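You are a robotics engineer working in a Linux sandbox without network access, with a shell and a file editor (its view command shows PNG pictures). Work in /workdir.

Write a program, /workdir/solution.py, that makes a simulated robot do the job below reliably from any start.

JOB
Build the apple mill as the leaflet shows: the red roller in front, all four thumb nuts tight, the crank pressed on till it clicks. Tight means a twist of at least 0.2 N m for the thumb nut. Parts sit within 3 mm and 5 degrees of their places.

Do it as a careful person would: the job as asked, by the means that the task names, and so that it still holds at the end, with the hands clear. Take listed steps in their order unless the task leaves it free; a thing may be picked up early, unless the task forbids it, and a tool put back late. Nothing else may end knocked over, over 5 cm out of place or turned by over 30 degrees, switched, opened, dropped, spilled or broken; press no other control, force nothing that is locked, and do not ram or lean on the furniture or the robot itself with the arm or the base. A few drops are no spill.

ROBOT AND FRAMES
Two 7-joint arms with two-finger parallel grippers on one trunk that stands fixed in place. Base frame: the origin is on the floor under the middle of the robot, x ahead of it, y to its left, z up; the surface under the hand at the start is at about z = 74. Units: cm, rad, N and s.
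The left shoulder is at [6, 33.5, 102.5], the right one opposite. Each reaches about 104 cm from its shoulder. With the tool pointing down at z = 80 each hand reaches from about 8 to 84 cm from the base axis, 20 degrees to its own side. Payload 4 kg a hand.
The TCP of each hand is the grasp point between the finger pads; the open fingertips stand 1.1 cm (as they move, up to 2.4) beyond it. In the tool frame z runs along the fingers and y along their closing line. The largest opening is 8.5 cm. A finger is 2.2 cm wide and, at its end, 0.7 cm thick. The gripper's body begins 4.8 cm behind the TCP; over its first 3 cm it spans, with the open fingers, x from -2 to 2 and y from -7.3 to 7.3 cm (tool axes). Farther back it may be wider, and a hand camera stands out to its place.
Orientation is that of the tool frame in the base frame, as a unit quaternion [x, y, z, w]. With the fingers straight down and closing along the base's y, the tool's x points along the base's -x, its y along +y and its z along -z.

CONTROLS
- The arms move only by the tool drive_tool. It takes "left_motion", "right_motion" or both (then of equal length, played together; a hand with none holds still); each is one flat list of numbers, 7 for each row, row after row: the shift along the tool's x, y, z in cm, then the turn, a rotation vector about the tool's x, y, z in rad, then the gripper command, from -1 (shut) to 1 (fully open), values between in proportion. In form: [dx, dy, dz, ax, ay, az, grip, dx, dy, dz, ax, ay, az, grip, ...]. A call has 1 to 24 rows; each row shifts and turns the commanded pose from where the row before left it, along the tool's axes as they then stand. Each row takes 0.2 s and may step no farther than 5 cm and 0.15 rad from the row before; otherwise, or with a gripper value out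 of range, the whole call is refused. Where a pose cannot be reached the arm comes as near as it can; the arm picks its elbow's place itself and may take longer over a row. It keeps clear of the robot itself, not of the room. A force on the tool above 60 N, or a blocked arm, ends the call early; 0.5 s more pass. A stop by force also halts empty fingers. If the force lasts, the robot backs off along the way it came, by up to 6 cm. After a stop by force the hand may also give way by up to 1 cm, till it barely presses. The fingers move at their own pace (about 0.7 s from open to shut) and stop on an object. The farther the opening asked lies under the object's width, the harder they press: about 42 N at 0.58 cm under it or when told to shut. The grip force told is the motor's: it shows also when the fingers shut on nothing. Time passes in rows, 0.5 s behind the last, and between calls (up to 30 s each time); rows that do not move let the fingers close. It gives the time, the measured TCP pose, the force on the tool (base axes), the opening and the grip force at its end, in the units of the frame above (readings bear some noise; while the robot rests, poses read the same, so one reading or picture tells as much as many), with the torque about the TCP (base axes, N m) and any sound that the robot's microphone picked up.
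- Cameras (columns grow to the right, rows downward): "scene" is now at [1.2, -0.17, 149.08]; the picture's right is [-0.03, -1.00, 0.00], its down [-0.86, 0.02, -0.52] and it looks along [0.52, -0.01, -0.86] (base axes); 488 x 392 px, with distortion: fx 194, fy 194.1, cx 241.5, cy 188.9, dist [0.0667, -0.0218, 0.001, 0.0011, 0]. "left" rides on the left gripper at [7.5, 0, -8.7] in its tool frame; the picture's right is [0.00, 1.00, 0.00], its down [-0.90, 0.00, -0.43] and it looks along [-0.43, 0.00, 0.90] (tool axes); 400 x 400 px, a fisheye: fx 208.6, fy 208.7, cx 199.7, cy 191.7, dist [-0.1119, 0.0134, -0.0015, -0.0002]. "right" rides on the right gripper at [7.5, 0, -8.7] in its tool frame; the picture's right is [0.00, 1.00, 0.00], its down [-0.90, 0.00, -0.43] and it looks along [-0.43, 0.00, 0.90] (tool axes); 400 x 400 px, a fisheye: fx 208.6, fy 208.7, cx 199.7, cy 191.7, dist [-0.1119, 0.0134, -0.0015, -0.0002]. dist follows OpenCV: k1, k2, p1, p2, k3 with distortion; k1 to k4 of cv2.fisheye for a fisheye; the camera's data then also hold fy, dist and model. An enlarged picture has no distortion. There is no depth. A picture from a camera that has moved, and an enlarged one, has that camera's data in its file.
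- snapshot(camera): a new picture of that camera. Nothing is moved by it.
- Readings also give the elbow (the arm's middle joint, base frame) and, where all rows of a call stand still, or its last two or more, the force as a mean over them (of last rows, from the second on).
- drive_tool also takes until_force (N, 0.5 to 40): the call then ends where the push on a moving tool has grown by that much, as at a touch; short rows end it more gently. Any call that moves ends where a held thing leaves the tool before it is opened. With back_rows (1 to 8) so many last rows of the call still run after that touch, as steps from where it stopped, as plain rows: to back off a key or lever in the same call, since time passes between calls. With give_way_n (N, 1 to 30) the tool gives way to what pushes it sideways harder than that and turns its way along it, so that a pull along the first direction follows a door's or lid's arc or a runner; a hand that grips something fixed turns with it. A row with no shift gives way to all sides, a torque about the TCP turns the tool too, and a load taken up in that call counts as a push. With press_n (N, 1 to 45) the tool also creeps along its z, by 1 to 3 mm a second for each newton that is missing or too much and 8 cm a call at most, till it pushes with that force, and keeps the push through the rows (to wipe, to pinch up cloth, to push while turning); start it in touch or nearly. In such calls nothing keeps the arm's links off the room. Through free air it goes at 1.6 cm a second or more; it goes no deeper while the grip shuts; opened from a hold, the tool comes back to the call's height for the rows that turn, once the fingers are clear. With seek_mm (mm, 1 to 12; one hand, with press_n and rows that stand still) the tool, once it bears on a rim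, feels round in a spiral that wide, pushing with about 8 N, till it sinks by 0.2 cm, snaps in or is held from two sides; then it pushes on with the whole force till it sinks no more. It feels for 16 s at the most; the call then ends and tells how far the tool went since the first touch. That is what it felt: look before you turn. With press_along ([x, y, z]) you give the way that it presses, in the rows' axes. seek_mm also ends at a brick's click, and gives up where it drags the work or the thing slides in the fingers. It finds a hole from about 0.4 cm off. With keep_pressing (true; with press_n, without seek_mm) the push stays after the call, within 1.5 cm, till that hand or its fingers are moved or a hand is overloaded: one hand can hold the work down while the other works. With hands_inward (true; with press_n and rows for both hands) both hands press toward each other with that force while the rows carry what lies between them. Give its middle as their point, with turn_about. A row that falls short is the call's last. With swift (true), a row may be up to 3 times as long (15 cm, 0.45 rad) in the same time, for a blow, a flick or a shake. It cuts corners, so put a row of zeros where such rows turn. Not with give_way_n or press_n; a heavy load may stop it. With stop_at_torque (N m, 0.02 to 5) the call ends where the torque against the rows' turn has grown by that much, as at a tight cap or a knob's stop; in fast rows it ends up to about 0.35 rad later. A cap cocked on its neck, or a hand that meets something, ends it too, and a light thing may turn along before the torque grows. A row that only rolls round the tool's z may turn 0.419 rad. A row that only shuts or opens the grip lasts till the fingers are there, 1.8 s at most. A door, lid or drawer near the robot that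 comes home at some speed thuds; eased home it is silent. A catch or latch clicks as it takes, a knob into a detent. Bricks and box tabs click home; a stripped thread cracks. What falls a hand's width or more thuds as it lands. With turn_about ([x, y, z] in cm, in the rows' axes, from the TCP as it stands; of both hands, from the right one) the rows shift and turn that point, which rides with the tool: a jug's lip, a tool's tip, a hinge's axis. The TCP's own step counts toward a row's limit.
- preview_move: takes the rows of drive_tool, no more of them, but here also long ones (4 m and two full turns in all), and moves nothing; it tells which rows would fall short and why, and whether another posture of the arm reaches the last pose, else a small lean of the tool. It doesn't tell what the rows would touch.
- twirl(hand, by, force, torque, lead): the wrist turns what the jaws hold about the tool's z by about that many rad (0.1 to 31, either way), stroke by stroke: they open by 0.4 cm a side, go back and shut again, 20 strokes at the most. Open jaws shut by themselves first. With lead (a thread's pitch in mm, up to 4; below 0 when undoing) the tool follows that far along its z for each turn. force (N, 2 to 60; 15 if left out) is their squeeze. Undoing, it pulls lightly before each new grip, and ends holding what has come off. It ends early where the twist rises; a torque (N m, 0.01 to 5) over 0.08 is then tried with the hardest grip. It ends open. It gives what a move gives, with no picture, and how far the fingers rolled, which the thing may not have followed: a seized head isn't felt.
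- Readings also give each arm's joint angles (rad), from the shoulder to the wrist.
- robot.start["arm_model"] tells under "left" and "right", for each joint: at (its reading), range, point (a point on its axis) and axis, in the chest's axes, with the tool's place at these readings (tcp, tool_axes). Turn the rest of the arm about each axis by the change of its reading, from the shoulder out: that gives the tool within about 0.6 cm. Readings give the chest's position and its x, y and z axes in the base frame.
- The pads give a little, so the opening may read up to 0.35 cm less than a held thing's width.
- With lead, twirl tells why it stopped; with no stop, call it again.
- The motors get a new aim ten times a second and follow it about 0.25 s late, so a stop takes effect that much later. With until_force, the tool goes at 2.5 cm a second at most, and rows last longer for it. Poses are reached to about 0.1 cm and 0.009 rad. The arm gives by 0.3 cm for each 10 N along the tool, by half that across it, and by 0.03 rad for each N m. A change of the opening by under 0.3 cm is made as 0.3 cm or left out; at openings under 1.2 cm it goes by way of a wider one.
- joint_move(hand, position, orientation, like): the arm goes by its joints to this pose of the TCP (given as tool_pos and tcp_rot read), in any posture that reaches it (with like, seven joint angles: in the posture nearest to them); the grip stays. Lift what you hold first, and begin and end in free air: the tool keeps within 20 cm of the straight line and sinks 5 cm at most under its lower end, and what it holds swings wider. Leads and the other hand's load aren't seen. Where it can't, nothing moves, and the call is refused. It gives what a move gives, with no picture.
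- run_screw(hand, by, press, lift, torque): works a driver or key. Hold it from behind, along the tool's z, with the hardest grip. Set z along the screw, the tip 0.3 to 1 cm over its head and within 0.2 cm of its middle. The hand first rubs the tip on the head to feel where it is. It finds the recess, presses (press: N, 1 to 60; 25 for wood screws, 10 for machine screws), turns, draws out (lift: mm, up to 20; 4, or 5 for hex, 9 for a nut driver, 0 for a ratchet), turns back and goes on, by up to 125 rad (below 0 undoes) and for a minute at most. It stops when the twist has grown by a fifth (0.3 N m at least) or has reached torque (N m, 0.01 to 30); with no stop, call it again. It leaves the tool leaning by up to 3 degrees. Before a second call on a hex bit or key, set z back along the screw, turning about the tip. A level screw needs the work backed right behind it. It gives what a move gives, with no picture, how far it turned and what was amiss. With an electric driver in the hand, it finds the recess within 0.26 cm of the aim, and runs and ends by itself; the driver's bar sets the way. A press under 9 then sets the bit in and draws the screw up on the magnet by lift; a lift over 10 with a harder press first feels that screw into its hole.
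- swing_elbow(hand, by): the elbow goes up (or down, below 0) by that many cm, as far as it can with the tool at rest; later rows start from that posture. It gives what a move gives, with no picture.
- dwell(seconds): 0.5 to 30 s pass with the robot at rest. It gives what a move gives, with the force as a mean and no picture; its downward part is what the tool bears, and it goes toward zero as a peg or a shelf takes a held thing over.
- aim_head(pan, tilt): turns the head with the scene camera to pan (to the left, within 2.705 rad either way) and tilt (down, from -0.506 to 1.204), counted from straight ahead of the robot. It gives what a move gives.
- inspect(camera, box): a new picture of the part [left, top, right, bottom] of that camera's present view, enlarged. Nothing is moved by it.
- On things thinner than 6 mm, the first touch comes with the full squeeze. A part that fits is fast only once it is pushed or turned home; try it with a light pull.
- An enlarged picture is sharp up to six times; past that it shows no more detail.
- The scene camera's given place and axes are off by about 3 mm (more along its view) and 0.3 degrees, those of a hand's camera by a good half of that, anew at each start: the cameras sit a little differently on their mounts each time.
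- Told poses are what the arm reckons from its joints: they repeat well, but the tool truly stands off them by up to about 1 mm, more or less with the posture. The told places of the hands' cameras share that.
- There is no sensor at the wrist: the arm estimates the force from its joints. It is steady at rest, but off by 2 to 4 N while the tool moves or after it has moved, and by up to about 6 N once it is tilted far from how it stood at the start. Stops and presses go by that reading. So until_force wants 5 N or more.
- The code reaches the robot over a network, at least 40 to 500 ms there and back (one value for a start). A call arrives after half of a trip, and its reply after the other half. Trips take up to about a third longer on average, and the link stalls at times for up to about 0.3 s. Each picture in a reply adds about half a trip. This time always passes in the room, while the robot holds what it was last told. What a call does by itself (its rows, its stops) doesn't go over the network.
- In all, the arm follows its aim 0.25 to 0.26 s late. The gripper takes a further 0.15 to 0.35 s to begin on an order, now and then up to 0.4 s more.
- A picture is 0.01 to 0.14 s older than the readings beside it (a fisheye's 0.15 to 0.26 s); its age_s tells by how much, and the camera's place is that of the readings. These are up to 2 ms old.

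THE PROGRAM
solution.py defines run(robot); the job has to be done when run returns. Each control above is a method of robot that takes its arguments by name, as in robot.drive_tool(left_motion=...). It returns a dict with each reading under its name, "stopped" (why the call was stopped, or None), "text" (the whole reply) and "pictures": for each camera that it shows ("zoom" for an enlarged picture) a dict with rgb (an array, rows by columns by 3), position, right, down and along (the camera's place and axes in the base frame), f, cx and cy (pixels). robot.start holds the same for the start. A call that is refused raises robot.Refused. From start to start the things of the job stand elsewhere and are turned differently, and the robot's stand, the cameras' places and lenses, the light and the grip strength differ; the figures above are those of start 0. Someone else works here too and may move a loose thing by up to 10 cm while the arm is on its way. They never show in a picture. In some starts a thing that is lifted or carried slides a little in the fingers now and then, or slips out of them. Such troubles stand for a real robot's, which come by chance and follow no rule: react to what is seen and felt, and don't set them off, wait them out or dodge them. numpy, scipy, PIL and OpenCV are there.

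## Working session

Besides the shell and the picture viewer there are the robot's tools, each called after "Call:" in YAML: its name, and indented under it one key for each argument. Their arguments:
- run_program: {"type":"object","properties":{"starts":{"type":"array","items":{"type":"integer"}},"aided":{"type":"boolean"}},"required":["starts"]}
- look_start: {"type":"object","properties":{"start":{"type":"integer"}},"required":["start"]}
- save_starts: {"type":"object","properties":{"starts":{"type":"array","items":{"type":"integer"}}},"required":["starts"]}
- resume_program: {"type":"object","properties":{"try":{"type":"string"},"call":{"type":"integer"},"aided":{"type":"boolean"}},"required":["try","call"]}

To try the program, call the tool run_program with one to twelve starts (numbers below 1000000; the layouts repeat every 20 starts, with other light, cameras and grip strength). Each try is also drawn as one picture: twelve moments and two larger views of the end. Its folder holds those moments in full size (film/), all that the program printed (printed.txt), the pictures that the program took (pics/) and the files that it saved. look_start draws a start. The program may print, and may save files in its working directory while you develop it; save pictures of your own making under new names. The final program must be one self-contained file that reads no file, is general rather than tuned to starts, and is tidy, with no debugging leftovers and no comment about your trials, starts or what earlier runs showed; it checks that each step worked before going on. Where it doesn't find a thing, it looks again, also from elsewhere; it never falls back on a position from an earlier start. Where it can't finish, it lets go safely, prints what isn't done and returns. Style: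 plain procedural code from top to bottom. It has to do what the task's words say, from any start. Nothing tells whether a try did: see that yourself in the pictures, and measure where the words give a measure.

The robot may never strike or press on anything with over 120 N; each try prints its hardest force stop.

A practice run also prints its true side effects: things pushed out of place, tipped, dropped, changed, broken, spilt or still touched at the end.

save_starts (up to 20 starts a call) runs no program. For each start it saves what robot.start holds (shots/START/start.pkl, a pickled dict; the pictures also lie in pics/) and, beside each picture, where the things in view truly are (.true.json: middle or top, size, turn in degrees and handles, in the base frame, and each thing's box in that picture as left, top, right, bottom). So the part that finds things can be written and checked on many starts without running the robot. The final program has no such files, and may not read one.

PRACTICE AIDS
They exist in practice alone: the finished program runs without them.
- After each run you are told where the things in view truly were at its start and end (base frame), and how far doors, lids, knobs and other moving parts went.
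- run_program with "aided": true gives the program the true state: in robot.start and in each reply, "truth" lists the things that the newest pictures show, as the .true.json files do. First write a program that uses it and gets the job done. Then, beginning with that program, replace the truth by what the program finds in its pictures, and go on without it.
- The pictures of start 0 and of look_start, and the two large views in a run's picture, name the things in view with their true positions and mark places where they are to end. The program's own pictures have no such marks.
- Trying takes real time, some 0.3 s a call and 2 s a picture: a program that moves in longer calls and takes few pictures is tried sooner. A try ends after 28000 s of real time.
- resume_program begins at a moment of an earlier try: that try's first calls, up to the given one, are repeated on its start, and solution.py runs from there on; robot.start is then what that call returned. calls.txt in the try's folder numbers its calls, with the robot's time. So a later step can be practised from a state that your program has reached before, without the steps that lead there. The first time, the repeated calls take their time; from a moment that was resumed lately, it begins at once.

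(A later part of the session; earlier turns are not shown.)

```bash
cd /workdir && cat src/70_grip*
```

```text
# ---------------------------------------------------------------- picking up

X, Y = np.eye(3)[:2]
PINCHES = {"pan": [((-9.3, 0, 3.3), Y, 2.2)], "hopper": [((0, 0, 8.2), X, 1.6)],
           "block": [((0, 0, 1.3), Y, 1.6), ((0, 0, 1.3), X, 2.4), ((0, 0, 1.3), UP, 2.6)],
           "white roller": [((0, 0, -0.4), X, 4.5)], "red roller": [((0, 0, -0.4), X, 4.5)],
           "bar": [((x, 0, 0.5), way, width) for x in (0, 2.5, -2.5, 5.5, -5.5) for way, width in ((Y, 2.2), (UP, 1.0))],
           "nut": [((0, 0, 1.05), pose(yaw=yaw)[:3, 0], 2.65) for yaw in range(0, 180, 30)] + [((0, 0, 0.84), UP, 1.7)],
           "crank": [((0, -1.3, 0), UP, 2.6), ((0, -2.0, 0), X, 2.6), ((0, -1.2, 0), Y, 2.4),
                     ((6.9, -3.5, 0), X, 1.9), ((6.9, -3.5, 0), UP, 1.9), ((3.6, -0.4, 0), Y, 0.8)]}


def grip(tip, yaw, pitch, width, cost=0.0, roll=0.0):
    """A way to hold a part: the tool's pose in the part's axes, with the fingertips at tip."""
    T = pose(tip, roll=roll) @ pose(yaw=yaw, pitch=pitch) @ DOWN @ pose(-fingertip(width) * UP)
    return dict(T=T, width=width, cost=cost)


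def grips_for(kind):
    """The ways to hold a part that serve to put it in."""
    leans = (0, 15, -15)
    if kind == "pan":
        return [grip((-9.3, 0, 2.6), yaw, sense * lean, 2.2, lean / 100) for yaw, sense in ((0, -1), (180, 1)) for lean in (15, 25)]
    if kind == "block":
        return [grip((0, 0, 1.55 + abs(lean) / 60), yaw, lean, width, abs(lean) / 30 + (width > 2))
                for yaw, width in ((0, 1.6), (180, 1.6), (90, 2.4), (270, 2.4)) for lean in leans]
    if kind == "bar":
        return [grip((0, 0, 1.12 + abs(lean) / 55), yaw, lean, 0.8, abs(lean) / 15) for yaw in (90, 270) for lean in leans]
    if kind == "nut":
        return [grip((0, 0, 0.55), yaw, 0, 2.65) for yaw in range(0, 360, 30)]
    if kind == "hopper":
        return [grip((0, 0, 7.6), yaw, lean, 1.6, abs(lean) / 30) for yaw in (90, 270) for lean in leans]
    if kind == "crank":
        flat = [grip((0.5, -1.0, 0), yaw, sense * lean, 2.6, abs(lean - 40) / 30, 90)
                for yaw, sense in ((0, -1), (180, 1)) for lean in (30, 40, 50)]
        return flat + [grip((0, -1.9, -0.45 * up), yaw, sense * up * lean, 2.6, abs(lean - 30) / 30, 90 - 90 * up)
                       for up in (1, -1) for yaw, sense in ((90, -1), (270, 1)) for lean in (22, 30)]
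    return [grip((0, 0, -1.0), yaw, lean, 4.5, abs(lean) / 30) for yaw in (90, 270) for lean in leans]


def rough_grips(thing):
    """Ways to take a part however it lies, with the fingers closing level; they only serve to lay it better."""
    T, grips = thing["T"], []
    pinches = [(carry(T, point), T[:3, :3] @ closing, width, 0.0) for point, closing, width in PINCHES[thing["kind"]]]
    if thing["kind"] == "block":
        lines = [pose(yaw=yaw)[:3, 0] for yaw in range(0, 180, 15)]
        pinches += [(middle_of(thing), line, np.ptp(carry(T, SHAPES["block"]["corners"]) @ line), 2.0) for line in lines]
    for point, line, width, cost in pinches:
        heading = np.degrees(np.arctan2(line[1], line[0]))
        for yaw in (heading - 90, heading + 90) if abs(line[2]) < 0.25 else ():
            for lean in (0, 15, -15, 30, -30, 40, -40, 50, -50) if cost == 0 else (0, 15, -15):
                tip = point + 0.6 * pose(yaw=yaw, pitch=lean)[:3, :3] @ -UP
                tip[2] = max(tip[2], state["table"] + 0.25 + 1.1 * abs(np.sin(np.radians(lean))))
                way = grip(tip, yaw, lean, width, cost + abs(lean) / 60)
                grips.append(dict(way, T=inv(T) @ way["T"]))
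    return grips


def backed_off(T, by):
    return T @ pose(-by * UP)


def choose_grip(thing, grips, goals, lying=None):
    """The best hand, grip, opening and goal for taking a part, as it lies or would lie, to one of the goals; or None.

    A goal is a cost and a pose in the frame's axes."""
    around, options = obstacles(thing), []
    for way in grips:
        pick = (thing["T"] if lying is None else lying) @ way["T"]
        reach = {hand: max(strain(hand, backed_off(pick, by)) for by in (0, 8)) for hand in SIDE}
        puts = [(cost, goal, mill() @ goal @ way["T"]) for cost, goal in goals]
        puts = [(cost, goal, put) for cost, goal, put in puts if put[2, 2] < -0.45]
        if min(reach.values()) >= 1 or pick[2, 2] > -0.45 or not puts:
            continue
        rooms = [(min(hand_clearance(backed_off(pick, by), gap, around, 1.0) for gap in (way["width"], wide) for by in (0, 3, 7))
                  + 0.1 * (wide - way["width"]), wide) for wide in way["width"] + np.array([2.4, 1.6, 1.0])]
        room, wide = max(rooms)
        for goal_cost, goal, put in puts if room > 0.4 else []:
            room_there = min(hand_clearance(put, gap, around, 0.6) for gap in (way["width"], way["width"] + 0.9))
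            for hand in SIDE:
                effort = max(reach[hand], strain(hand, put), strain(hand, backed_off(put, 6)))
                if effort < 1 and room_there > 0.05:
                    cost = way["cost"] + goal_cost + 4 * effort ** 2 - 2 * room - 2 * room_there
                    cost += 0.13 * apart(pick, put)[1] + 0.5 * (hand != state["busy"]) - 0.01 * SIDE[hand] * (pick + put)[1, 3]
                    cost += 3 * sum(by == hand and np.less(apart(T, pick), (1.5, 0.2)).all() for by, T in state["failed"])
                    options.append((-cost, dict(way, hand=hand, wide=wide, goal=goal, cost=cost)))
    return best_of(options)[1]


def twins(kind, T):
    """The poses that look the same as this one."""
    period = SHAPES[kind]["period"] or 90
    return [T @ pose(yaw=turn) for turn in range(0, 360, period)]


def nearest_twin(kind, T, like):
    if SHAPES[kind]["period"] == 0:
        return T @ pose(yaw=yaw_of(inv(T) @ like))
    return min(twins(kind, T), key=lambda twin: apart(twin, like)[1])


def free_spots(thing):
    """A few places on the table, in the frame's axes, with room for a part and a hand; best where both hands reach."""
    taken = np.vstack([carry(inv(mill()) @ T, shape["skin"]) for shape, T in obstacles(thing)])
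    near, radius, spots = carry(inv(mill()), thing["T"][:3, 3]), SHAPES[thing["kind"]]["radius"], []
    for x in np.arange(-20 + radius, 24, 2.0):
        for y in np.arange(-54 + radius, 55 - radius, 2.0):
            room = (norm(taken[:, :2] - (x, y), axis=1) - np.minimum(taken[:, 2], 9.0)).min() - radius
            efforts = [strain(hand, mill() @ pose((x, y, 3)) @ DOWN @ pose(yaw=90 * SIDE[hand])) for hand in SIDE]
            worth = min(room, 4.0) - 0.04 * norm(near[:2] - (x, y)) - 5 * min(efforts) - 2 * min(max(efforts), 1)
            spots += [(worth, np.array([x, y, 0]))] if room > 1 else []
    chosen = []
    for _, spot in sorted(spots, key=lambda item: -item[0]):
        if len(chosen) < 4 and all(norm(spot - other) > 9 for other in chosen):
            chosen.append(spot)
    return chosen


def resting_goals(kind, spot):
    """The ways to lay a part on a spot, the handier ones at less cost."""
    return [(3.0 * rank, twin) for rank, rest in enumerate(SHAPES[kind]["rests"][:3])
            for yaw in range(0, 360, 45) for twin in twins(kind, pose(spot + 0.15 * UP, yaw) @ rest)[:2]]


def plan_for(thing, goals):
    """A plan to take a part to its place or, failing that, to where and how it can be gripped better."""
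    kind, fallback = thing["kind"], None
    plan = choose_grip(thing, grips_for(kind), goals)
    if plan:
        return dict(plan, aside=False)
    for spot in free_spots(thing):
        rests = resting_goals(kind, spot)
        for _ in range(4):
            plan = choose_grip(thing, rough_grips(thing), rests)
            if plan is None:
                break
            if choose_grip(thing, grips_for(kind), goals, mill() @ plan["goal"]):
                return dict(plan, aside=True)
            fallback = fallback or dict(plan, aside=True)
            rests = [(cost, rest) for cost, rest in rests if apart(rest, plan["goal"])[1] > 0.1]
    return fallback


def forget(thing):
    state["loose"] = [other for other in state["loose"] if other is not thing]


def look_again(hand, thing):
    """Measures a part anew from close by; tells whether it is there."""
    kind, others = thing["kind"], obstacles(thing)
    shape, was = SHAPES[kind], thing["T"]
    view = hand_view(hand, round_about(kind, was, 2.2))
    view["table"] = state[hand]["table"]
    ground = np.r_[was[:2, 3], mill(hand)[2, 3]]
    if thing.get("perched"):
        found = []
        for turn in (0, 180) if kind == "red roller" else (0,):
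            T, _ = align(shape, was @ pose(yaw=turn), view, (-1, 0, 1), 12, others)
            T, score, _ = fit(shape, onto_level(T, view, was[2, 3]), [view], (0.3, 0.3, 0.03, 0.003, 0.003, 0.02), others)
            found.append((score - 0.1, T))
    else:
        found = detect(kind, view, ground, (2.0, 2.0), others, guesses=[shifted(was, (ground[2] - state["table"]) * UP)])
    score, T = best_of([(score, T) for score, T in found if is_new(dict(kind=kind, T=T), thing)])
    note("look", kind, np.array([f[0] for f in found[:4]]), None if T is None else six(nearest_twin(kind, T, was) @ inv(was) @ pose(was[:3, 3])) - np.r_[was[:3, 3], 0, 0, 0])
    show(view, [(shape, was if T is None else T)], "look " + kind)
    if score > 0.35:
        thing["T"] = nearest_twin(kind, T, was)
    return score > 0.35


def pick_up(thing, goals):
    """Goes to a part, looks, grips and lifts it."""
    kind = thing["kind"]
    for _ in range(3):
        plan = plan_for(thing, goals)
        if plan is None:
            state["lost"] = thing
            raise Mishap("there is no way to grip the " + kind)
        hand, was = plan["hand"], thing["T"]
        arm, state["attempt"] = state[hand], (hand, was @ plan["T"])
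        note("plan", kind, hand, "aside" if plan["aside"] else "", six(plan["T"]), plan["wide"], round(plan["cost"], 1))
        take_over(hand)
        above = backed_off(was @ plan["T"], 8)
        arm["gap"] = OPEN if hand_clearance(above, OPEN, obstacles()) > 1.4 else plan["wide"]
        travel(hand, above)
        if not look_again(hand, thing):
            state["lost"] = thing
            raise Mishap("the " + kind + " is not where it was")
        distance, angle = apart(was, thing["T"])
        if distance < 0.8 and angle < 0.15:
            break
    else:
        raise Mishap("the looks at the " + kind + " do not agree")
    pick = thing["T"] @ plan["T"]
    arm["gap"] = plan["wide"]
    settle(hand, backed_off(pick, 7.0), 0.12)
    if go(hand, pick, 0.5, until_force=8.0)["stopped"] or apart(pick, tool(hand))[0] > 0.4:
        raise Mishap("the fingers did not get down to the " + kind)
    set_fingers(hand, 0.0)
    note("gripped", opening(hand), plan["width"], six(inv(pick) @ tool(hand)))
    if abs(opening(hand) - plan["width"]) > (0.4 * plan["width"] if plan["aside"] else 0.3):
        set_fingers(hand, plan["wide"])
        raise Mishap("the fingers did not close on the " + kind + " as meant")
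    taken = inv(tool(hand)) @ thing["T"]
    taken[1, 3] = inv(plan["T"])[1, 3]
    lay = shifted(inv(mill(hand)) @ thing["T"], 0.15 * UP)
    arm["held"] = dict(plan, kind=kind, T=taken, taken=taken, lay=lay, perched=thing.get("perched"), failures=0)
    forget(thing)
    go(hand, shifted(pick, 4.0 * UP), 1.0)
    if not plan["aside"] and fit_held(arm["held"], hand_view(hand, round_about(kind, tool(hand) @ taken, 1.0)))[1] < 0.3:
        go(hand, pick, 0.3, until_force=6.0)
        release(hand)
        state["lost"] = thing
        raise Mishap("the " + kind + " does not lie in the fingers as meant")


def release(hand):
    arm = state[hand]
    width, arm["held"] = arm["held"]["width"], None
    set_fingers(hand, width + 0.9)
    go(hand, backed_off(arm["aim"], 7), 1.5)


def set_aside(hand, goal):
    """Lays the held part on the table at a pose in the frame's axes."""
    held = state[hand]["held"]
    put = mill(hand) @ goal @ inv(held["T"])
    travel(hand, shifted(put, 2.0 * UP))
    go(hand, shifted(put, -0.8 * UP), 0.25, until_force=6.0)
    release(hand)
    perched = held["perched"] and goal is held["lay"]
    state["loose"].append(dict(kind=held["kind"], T=shifted(mill() @ goal, -0.15 * UP), perched=perched))
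```

```bash
cd /workdir && cat src/80_place*
```

```text
# ---------------------------------------------------------------- putting in

HOVER = {"block": 1.8, "white roller": 1.8, "red roller": 1.8, "bar": 2.5, "nut": 1.6, "hopper": 1.8}


def fit_held(held, view):
    """The held part's pose in a picture, where it was taken or else where it has slid to; and how well it fits."""
    shape, at = SHAPES[held["kind"]], view["tool"]
    reaches = (14, 8, 5, 3, 2, 2)
    part, edges, _ = fit(shape, at @ held["T"], [view], (0.15, 0.05, 0.03, 0.01, 0.03, 0.02), obstacles(), reaches, at, at @ held["taken"])
    starts = [shifted(at @ held["T"], -sunk * UP) for sunk in (0, 0.4, 0.8)]
    slid, more, _ = max((fit(shape, T, [view], (0.5, 0.05, 0.5, 0.02, 0.2, 0.05), obstacles(), reaches, at) for T in starts),
                        key=lambda found: found[1])
    note("   wide", round(edges, 2), round(more, 2), six(inv(at) @ slid @ inv(held["taken"])))
    if more > edges + (0.06 if held["failures"] or edges < 0.45 else 0.16):
        held["taken"] = inv(at) @ slid
        return slid, more
    return part, edges


def see_held(hand, place):
    """One picture of the held part and the frame renews the poses of both."""
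    arm = state[hand]
    held, frame, goal = arm["held"], SHAPES["frame"], mill(hand) @ place
    shape = SHAPES[held["kind"]]
    view = hand_view(hand, np.vstack([round_about(held["kind"], tool(hand) @ held["T"], 0.5), cube(goal[:3, 3], (4.5, 4.5, 1))]))
    part, edges = fit_held(held, view)
    held["T"] = inv(view["tool"]) @ part
    others = [(s, at) for s, at in obstacles() if s is not frame] + [(shape, part)]
    arm["seen"], frame_edges, m = fit(frame, mill(hand), [view], (0.08, 0.08, 0.03, 0.001, 0.001, 0.002), others, axes=pose(goal[:3, 3]))
    note("held", round(edges, 2), six(held["T"] @ inv(held["taken"])), "frame", round(frame_edges, 2), m, carry(arm["seen"] @ inv(mill(hand)), goal[:3, 3]) - goal[:3, 3], round(yaw_of(arm["seen"]) - yaw_of(mill(hand)), 2), true_of(held["kind"], part))
    show(view, [(shape, part), (frame, arm["seen"])], "held " + held["kind"])
    if edges < 0.35:
        raise Mishap("the " + held["kind"] + " does not lie in the fingers as it was taken")


def tool_for(hand, place):
    """The tool's pose that has the held part at this pose in the frame's axes."""
    return state[hand]["seen"] @ place @ inv(state[hand]["held"]["T"])


def part_at(hand):
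    """The held part's pose in the frame's axes."""
    return inv(state[hand]["seen"]) @ tool(hand) @ state[hand]["held"]["T"]


def line_up(hand, place):
    """Brings the held part to a pose in free air, by pictures."""
    state[hand]["seen"] = mill(hand)
    travel(hand, tool_for(hand, place))
    for _ in range(3):
        see_held(hand, place)
        distance, angle = apart(part_at(hand), place)
        note("off", six(inv(place) @ part_at(hand)))
        settle(hand, tool_for(hand, place))
        if distance < 0.2 and angle < 0.025:
            break


def short_of(hand, place, way):
    return (place - part_at(hand))[:3, 3] @ way


def press(hand, way, newtons, rows=2, **options):
    """Pushes along a direction of the frame's axes; gives the reply's text."""
    along = [float(v) for v in tool(hand)[:3, :3].T @ mill(hand)[:3, :3] @ way]
    return play(hand, [state[hand]["aim"]] * rows, press_n=newtons, press_along=along, **options)["text"]


def feel_in(hand, place, way, enough):
    """Moves the held part along a direction to within enough of its place, feeling for the way in if it meets a rim."""
    go(hand, tool_for(hand, shifted(place, 0.5 * way)), 0.2, until_force=7.0)
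    note("down", six(inv(place) @ part_at(hand)), force(hand))
    if short_of(hand, place, way) > enough:
        caught = "held from two sides" in press(hand, way, 10.0, seek_mm=3.0)
        note("seek", six(inv(place) @ part_at(hand)), force(hand))
        if short_of(hand, place, way) > enough + 0.3 * caught:
            raise Mishap("the " + state[hand]["held"]["kind"] + " did not go in")


def look_at_place(hand, kind, place, starts, slack):
    """Fits a part that was let go, from starts near its place; gives its pose in the frame's axes."""
    shape, frame = SHAPES[kind], SHAPES["frame"]
    view = hand_view(hand, round_about(kind, mill(hand) @ place, 2.5))
    found = [fit(shape, mill(hand) @ T, [view], slack, obstacles(), (14, 8, 5, 3, 2, 2)) for T in starts]
    seen, edges, _ = found[int(np.argmax([edges + 0.08 * (i == 0) for i, (_, edges, _) in enumerate(found)]))]
    note("placed", kind, np.array([f[1] for f in found]), (inv(mill(hand)) @ seen - place)[:3, 3], six(inv(mill(hand) @ place) @ seen)[3:], true_of(kind, seen))
    show(view, [(shape, seen)] + obstacles(), "placed " + kind)
    if edges < 0.42:
        state["lost"] = dict(kind=kind, T=mill() @ place)
        raise Mishap("the " + kind + " is not to be seen in its place")
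    return inv(mill(hand)) @ seen


def take_again(kind, seen, why):
    state["loose"].append(dict(kind=kind, T=mill() @ seen, perched=True))
    raise Mishap("the " + kind + " " + why)


def check_place(hand, kind, place):
    seen = look_at_place(hand, kind, place, [shifted(place, rise * UP) for rise in (0, 0.5, 1.0, 1.5)], (0.1, 0.1, 0.2, 0.03, 0.03, 0.03))
    off = (seen - place)[:3, 3]
    if norm(off[:2]) > 0.2 or abs(off[2]) > 0.33 or apart(place, seen)[1] > 0.07:
        take_again(kind, seen, "does not sit in its place")


def slide_in_pan(hand, place):
    """Lowers the pan between the walls and slides it back to its stop."""
    line_up(hand, shifted(place, (-4, 0, 11.5)))
    go(hand, tool_for(hand, shifted(place, (-4, 0, 0.35))), 1.0, until_force=8.0)
    if short_of(hand, place, -UP) > 1.0:
        raise Mishap("the pan met something between the walls")
    go(hand, tool_for(hand, shifted(place, (1.2, 0, max(short_of(hand, place, -UP) - 0.1, 0.25)))), 0.3, until_force=8.0)
    note("slid", six(inv(place) @ part_at(hand)), force(hand))
    if short_of(hand, place, X) > 0.5:
        raise Mishap("the pan did not reach its stop")
    go(hand, shifted(state[hand]["aim"], -1.2 * UP), 0.15, until_force=6.0)
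    release(hand)
    check_place(hand, "pan", place)


def lower_in(hand, kind, place):
    line_up(hand, shifted(place, HOVER[kind] * UP))
    feel_in(hand, place, -UP, 0.25)
    release(hand)
    check_place(hand, kind, place)


def start_thread(hand):
    """Turns the nut by half a turn under a light push; a light pull then tells whether the thread has caught."""
    aim = state[hand]["aim"]
    play(hand, leg(aim, aim @ pose(yaw=179), turn_step=0.2), press_n=8.0)
    height = tool(hand)[2, 3]
    press(hand, UP, 10.0)
    note("pulled", round(tool(hand)[2, 3] - height, 2), joints(hand))
    if tool(hand)[2, 3] > height + 0.25:
        raise Mishap("the nut's thread did not catch")
    press(hand, -UP, 2.0)


def turn_nut(hand, by, torque):
    """Twirls the nut between the fingers; gives the reply's text."""
    reply = command("twirl", hand=hand, by=by, force=20.0, torque=torque, lead=float(np.sign(by)))
    state[hand].update(aim=tool(hand), gap=opening(hand), held=None)
    return reply["text"]


def unscrew(hand, held):
    """Takes a nut that will not go down off its stud again, to be laid down and taken anew."""
    for _ in range(4):
        if "still held" in turn_nut(hand, -31.0, 1.0):
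            state[hand].update(gap=0.0, held=dict(held, failures=2))
            raise Mishap("the nut did not come tight")
    raise Impasse("a nut is stuck on its stud")


def screw_on(hand, place):
    """Sets the nut on its stud and turns it till it sits on the bar and is tight."""
    arm, held, rise, jams = state[hand], state[hand]["held"], 0.6, 0
    place = min(twins("nut", place), key=lambda T: abs(posture(hand, mill() @ T @ inv(held["T"]))[1][6] + 1.6 * SIDE[hand]))
    line_up(hand, shifted(place, HOVER["nut"] * UP))
    feel_in(hand, place, -UP, 0.8)
    start_thread(hand)
    for _ in range(9):
        stopped = "rose to the torque" in turn_nut(hand, 31.0, 0.35)
        starts = [shifted(place, guess * UP) for guess in (max(rise - 0.2, 0), 0, 0.5)]
        rise = look_at_place(hand, "nut", place, starts, (0.06, 0.06, 0.4, 0.02, 0.02, 0.001))[2, 3] - place[2, 3]
        over = carry(arm["seen"], place[:3, 3] + (rise + 0.6 + fingertip(2.65)) * UP)
        settle(hand, pose(over, yaw_of(tool(hand) @ DOWN)) @ DOWN, 0.1)
        if stopped and rise < 0.2 and "rose to the torque" in turn_nut(hand, 1.5, 0.5):
            return go(hand, backed_off(arm["aim"], 7), 1.5)
        jams += stopped
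        if jams > 2:
            break
    unscrew(hand, held)


def press_till_click(hand, pushes):
    """Pushes along the shaft harder and harder, then eases off; tells whether a click was heard."""
    for newtons in pushes:
        text = press(hand, Y, newtons, 5)
        clicked = "snap" in text or "click" in text
        note("press", newtons, six(inv(mill(hand)) @ tool(hand)), force(hand))
        if clicked:
            break
    press(hand, Y, 2.0)
    return clicked


def push_crank_home(hand, at):
    """Pushes on the end of the crank's hub with shut fingers, which cannot slide past it."""
    touch = mill(hand) @ pose(at, pitch=90) @ grip((0.78, -3.2, 0), 0, -45, 0.0, roll=90)["T"]
    before = shifted(touch, -2.0 * mill()[:3, 1])
    state[hand]["gap"] = 0.0
    travel(hand, backed_off(before, 6))
    for _ in range(3):
        settle(hand, before, 0.15)
        if not go(hand, shifted(touch, 1.0 * mill()[:3, 1]), 0.3, until_force=8.0)["stopped"]:
            break
        clicked = press_till_click(hand, (32.0, 45.0, 45.0))
        go(hand, before, 1.0)
        if clicked:
            return
    raise Impasse("the crank did not click")


def press_on_crank(hand, place):
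    """Slides the crank onto the shaft and presses till it clicks."""
    line_up(hand, shifted(place, -2.2 * Y))
    feel_in(hand, place, Y, 0.35)
    clicked = press_till_click(hand, (16.0, 24.0))
    release(hand)
    if not clicked:
        push_crank_home(hand, place[:3, 3])


def hang_crank(hand, at):
    """Takes the crank by its handle, so that it hangs straight down, and draws its roller back to the middle."""
    place, arm = pose(at, pitch=90), state[hand]
    handle = mill(hand) @ place @ grip((7.4, -3.0, 0), 0, -45, 1.9, roll=90)["T"]
    arm["gap"] = 7.0
    travel(hand, backed_off(handle, 9))
    for _ in range(3):
        command("dwell", seconds=3.0)
        starts = [place @ pose(pitch=swing) for swing in (0, 4, -4, 8, -8, 12, -12, 18, -18)]
        seen = look_at_place(hand, "crank", place, starts, (0.04, 0.4, 0.04, 0.01, 0.1, 0.01))
        off = seen[1, 3] - at[1]
        if abs(off) < 0.13 and apart(place, seen)[1] < 0.04:
            return
        go(hand, shifted(handle, off * Y), 0.5, until_force=8.0)
        set_fingers(hand, 1.5)
        go(hand, handle, 0.1, until_force=10.0)
        set_fingers(hand, 7.0)
        go(hand, backed_off(handle, 9), 1.5)


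def put_in(hand, at):
    held = state[hand]["held"]
    kind, place = held["kind"], held["goal"]
    if kind == "pan":
        slide_in_pan(hand, place)
    elif kind == "nut":
        screw_on(hand, place)
    elif kind == "crank":
        press_on_crank(hand, place)
        hang_crank(hand, at)
        place = pose(at, pitch=90)
    else:
        lower_in(hand, kind, place)
    state["built"].append(dict(kind=kind, T=mill(hand) @ place))
```

```bash
cd /workdir && cat src/90_job* && cat dev/hooks.py dev/off.py dev/build.sh dev/ed.py dev/sum.sh
```

```text
# ---------------------------------------------------------------- the job

STEPS = ([("pan", (0.1, 0, 0.8))]
         + [("block", (x, y, 9.7)) for x in (2.6, -2.6) for y in (6.4, -6.4)]
         + [("white roller", (2.6, 0, 11.6)), ("red roller", (-2.6, 0, 11.6))]
         + [("bar", (0, y, 12.3)) for y in (6.4, -6.4)]
         + [("nut", (x, y, 13.3)) for x, y in ((6.2, 6.4), (-6.2, -6.4), (-6.2, 6.4), (6.2, -6.4))]
         + [("hopper", (0, 0, 13.3)), ("crank", (-2.6, -9.1, 11.6))])


def goals_for(kind, at):
    """The poses in the frame's axes that will do for a part, each with a cost."""
    if kind == "red roller":
        return [(abs(abs(pitch) - 45) / 30, pose(at, pitch=pitch)) for pitch in (-60, -45, -30, 30, 45, 60)]
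    if kind == "crank":
        return [(abs(swing) / 60, pose(at, pitch=90 + swing)) for swing in range(-90, 91, 15)]
    return [(0.0, twin) for twin in twins(kind, pose(at))]


def prepare():
    """Finds the frame and the parts, and learns how the hands' cameras sit."""
    for hand in SIDE:
        park(hand)
    state["mill"] = find_frame()
    state["fixed"].append(dict(kind="frame", T=state["mill"]))
    state["fixed"].append(dict(kind="leaflet", T=find_leaflet()))
    survey()
    for hand in ("right", "left"):
        take_over(hand)
        calibrate(hand)
    for kind in WANTED:
        if missing(kind) > 0:
            search(kind, carry(mill(), (15, 0, 0)))
    note("frame", six(mill("left")), six(mill("right")), {k: missing(k) for k in WANTED if missing(k)})


def back_out():
    """After a mishap, takes the hand a little way out of the work."""
    hand = state["busy"]
    arm = state[hand]
    if arm["held"]:
        arm["held"]["failures"] += 1
        way = -mill()[:3, 1] if arm["held"]["kind"] == "crank" and not arm["held"]["aside"] else UP
        if go(hand, shifted(arm["aim"], 2.5 * way), 0.5, until_force=25.0)["stopped"]:
            release(hand)
    elif hand_clearance(arm["aim"], arm["gap"], obstacles(), 4.0) < 4.0:
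        go(hand, backed_off(arm["aim"], 6), 1.5)


def fetch(kind, goals):
    """Picks up the handiest part of a kind, after looking for any that has gone missing."""
    lost, state["lost"] = state["lost"], None
    if lost:
        forget(lost)
        search(lost["kind"], middle_of(lost))
    if not any(thing["kind"] == kind for thing in state["loose"]):
        search(kind, mill()[:3, 3])
    things = [thing for thing in state["loose"] if thing["kind"] == kind]
    if not things:
        raise Impasse("no " + kind + " is in sight")
    things = [thing for thing in things if thing.get("perched")] or things
    plans = [choose_grip(thing, grips_for(kind), goals) for thing in things] if len(things) > 1 else [None]
    pick_up(things[int(np.argmin([plan["cost"] if plan else np.inf for plan in plans]))], goals)


def install(kind, at):
    """Gets one part into its place, trying again after a mishap."""
    trouble, troubled, state["failed"] = "the " + kind + " could not be gripped well", False, []
    for _ in range(16):
        try:
            if troubled:
                troubled = False
                back_out()
            if not state[state["busy"]]["held"]:
                fetch(kind, goals_for(kind, at))
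            hand = state["busy"]
            held = state[hand]["held"]
            if held["failures"] > 2:
                set_aside(hand, held["lay"])
            elif held["aside"]:
                set_aside(hand, held["goal"])
            else:
                return put_in(hand, at)
        except (Mishap, state["robot"].Refused) as mishap:
            note("MISHAP", mishap)
            trouble, troubled = mishap, True
            state["failed"] += [state["attempt"]] if state["attempt"] else []
    raise Impasse(trouble)


def clear_hands():
    """Lays down whatever is still held and parks both arms."""
    for hand in sorted(SIDE, key=lambda hand: hand != state["busy"]):
        try:
            if state[hand]["held"]:
                back_out()
                set_aside(hand, state[hand]["held"]["lay"])
            park(hand)
        except (Mishap, state["robot"].Refused) as mishap:
            print("The", hand, "hand is not parked:", mishap)


def run(robot):
    begin(robot)
    try:
        prepare()
        for kind, at in STEPS:
            install(kind, at)
        print("The apple mill is built.")
    except (Mishap, Impasse, robot.Refused) as trouble:
        print("Stopped:", trouble)
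        print("Not done:", ", ".join(kind for kind, _ in STEPS[len(state["built"]):]))
    clear_hands()

# ======================= dev hooks (not part of the final program)
import pickle, time, base64, zlib
np.set_printoptions(precision=2, suppress=True, linewidth=170)
DEV = dict(calls=0)
def note(*a):
    with open('log.txt', 'a') as f: print('[%d|%.0f]' % (DEV['calls'], state['reply']['t']), *a, file=f)
def six(T):
    return np.r_[T[:3, 3], np.degrees(as_move(T)[3:])]
_command = command
def command(name, **k):
    r = _command(name, **k); DEV['calls'] += 1
    extra = [l for l in r['text'].split('\n') if not any(l.startswith(p) for p in ('t:', 'left_', 'right_', 'chest', 'head pan', 'taken', 'left joints', 'right joints', 'truth')) and 'times; it has' not in l]
    if name == 'joint_move': extra.append('q %s' % np.array(r[k['hand'] + '_joint angles']))
    if r['stopped'] or extra: note('   ', name, '|', (' / '.join(extra) or r['stopped']).replace('the force on the tool changed by as much as was asked', 'TOUCH').replace("; the commanded pose now lies on the row's line, as far along as the tool got", '')[:400])
    return r
def show(view, items, name):
    im = view['rgb'][..., ::-1].copy()
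    im = cv2.resize(im, None, fx=1.5, fy=1.5, interpolation=cv2.INTER_CUBIC)
    for k, (sh, T) in enumerate(items):
        _, px, _ = seen_edges(sh, T, view, [it for it in items if it[1] is not T])
        for u, v in (px + .5) * 1.5 - .5:
            cv2.circle(im, (int(u * 8), int(v * 8)), 6, [(255, 0, 255), (255, 255, 0)][k > 0], -1, cv2.LINE_AA, 3)
    if 'tool' in view: im = im[::-1, ::-1]
    name = '%03d_%s' % (DEV['calls'], name.replace(' ', ''))
    cv2.imwrite(name + '.jpg', im)
    pickle.dump(dict(view=slim(view), hand=state['busy'], gap=[opening(h) for h in SIDE], items=[([k for k in SHAPES if SHAPES[k] is s][0], T) for s, T in items],
                     world=[dict(t) for t in state['fixed'] + state['built'] + state['loose']]), open(name + '.pkl', 'wb'))
def slim(view):
    return {k: v for k, v in view.items() if k not in ('image', 'blockers')}
def checkpoint(name):
    s = {k: v for k, v in state.items() if k not in ('robot', 'reply')}
    def bare(v): return dict(slim(v), rgb=np.zeros_like(v['rgb']))
    s['scene'] = bare(s['scene'])
    for h in SIDE: s[h] = dict(s[h], lens=bare(s[h]['lens']))
    open('cp_%03d_%s.bin' % (DEV['calls'], name.replace(' ', '')), 'wb').write(zlib.compress(pickle.dumps((DEV['calls'], s))))
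    note('CHECKPOINT', name)
def restore(robot):
    DEV['calls'], s = pickle.loads(zlib.decompress(base64.b64decode(RESUME)))
    state.clear(); state.update(s, robot=robot, reply=robot.start)
RESUME = None
NAMES = {'pulp pan': 'pan', 'bearing block': 'block', 'drive roller': 'red roller', 'idle roller': 'white roller', 'clamp bar': 'bar', 'apple hopper': 'hopper', 'thumb nut': 'nut', 'mill crank': 'crank', 'mill leaflet': 'leaflet'}
def true_of(kind, T):
    tr = DEV.get('truth')
    if not tr: return ''
    m = middle_of(dict(kind=kind, T=T))
    c = [t for t in tr if NAMES.get(t['name']) == kind]
    if not c: return 'TRUE none'
    t = min(c, key=lambda t: norm(m - t['centre']))
    return 'TRUE %s yaw %s tilt %s' % (np.array(t['centre']) - m, t['yaw'], t['tilt'])
_command2 = command
def command(name, **k):
    r = _command2(name, **k)
    if r.get('truth'): DEV['truth'] = r['truth']['things'] if isinstance(r['truth'], dict) else r['truth']
    return r
_install = install
def install(kind, at):
    try: _install(kind, at)
    except Impasse as e:
        note('GAVE UP', kind, e); raise
    checkpoint(kind)
_prepare = prepare
def prepare():
    _prepare(); checkpoint('ready')
_run = run
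def run(robot):
    if not RESUME: return _run(robot)
    restore(robot)
    state.setdefault('failed', []); state.setdefault('attempt', None)
    try:
        for kind, at in STEPS[len(state['built']):]: install(kind, at)
    except Impasse as e: print('Stopped', e)
    clear_hands()
import glob
for f in sorted(glob.glob('/workdir/src/*.py'))+['/workdir/dev/hooks.py']: exec(compile(open(f).read(),f,'exec'))
def note(*a): print(*a)
def load(f): return pickle.load(open(f,'rb'))
def load_cp(f):
    DEV['calls'], s = pickle.loads(zlib.decompress(open(f,'rb').read())); state.clear(); state.update(s)
def dv(f):
    D=load(f); v=view_of(D['view']); v['T']=D['view']['T']
    if 'tool' in v:
        g=D['gap'][0] if D.get('hand','')=='left' else D['gap'][1] if D.get('hand','')=='right' else D['gap'][0]
        v['blockers']=[(gripper_shape(round(max(g,0),1))['sight'],v['tool'])]
    return v,D
def first(kind): return [t for t in state['loose'] if t['kind'] == kind][0]
import json
def pic(f):
    d=json.load(open(f[:-4]+'.json')); d['rgb']=cv2.imread(f)[...,::-1].copy(); return view_of(d)
def draw(view,items,sc=1.5):
    im=cv2.resize(view['rgb'][...,::-1],None,fx=sc,fy=sc,interpolation=cv2.INTER_CUBIC)
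    for k,(sh,T) in enumerate(items):
        _,px,_=seen_edges(sh,T,view,[it for it in items if it[1] is not T])
        for u,v in (px+.5)*sc-.5: cv2.circle(im,(int(u*8),int(v*8)),6,[(255,0,255),(255,255,0)][k>0],-1,cv2.LINE_AA,3)
    return im[::-1,::-1].copy() if 'tool' in view else im
#!/bin/bash
# build.sh [extra dev files... | checkpoint.bin] : concatenates src into solution.py
cd /workdir
python3 - "$@" <<'PY'
import glob,sys,base64
parts=[open(f).read().strip('\n') for f in sorted(glob.glob('src/*.py'))]
out='\n\n\n'.join(parts)+'\n'
for f in sys.argv[1:]:
    out+='\nRESUME = %r\n'%base64.b64encode(open(f,'rb').read()) if f.endswith('.bin') else '\n'+open(f).read()
open('solution.py','w').write(out)
compile(out,'solution.py','exec')
print(len(out.split('\n')),'lines')
PY
def sub(p, a, b):
    p='/workdir/src/'+[f for f in __import__('os').listdir('/workdir/src') if f.startswith(p)][0]
    s=open(p).read(); assert s.count(a)==1, (p, a, s.count(a)); open(p,'w').write(s.replace(a,b))
#!/bin/bash
# sum.sh run... : the telling lines of tries
for r in "$@"; do r=$(basename $r); echo "== $r $(tail -1 /workdir/runs/$r/log.txt | cut -c1-60) $(tail -2 /workdir/runs/$r/printed.txt | tr '\n' ' ' | cut -c1-200)"; grep -E "${P:-MISHAP|GAVE|aside|left the tool|\{.+\}|heard}" /workdir/runs/$r/log.txt | cut -c1-${W:-130} | head -${N:-14}; done
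```

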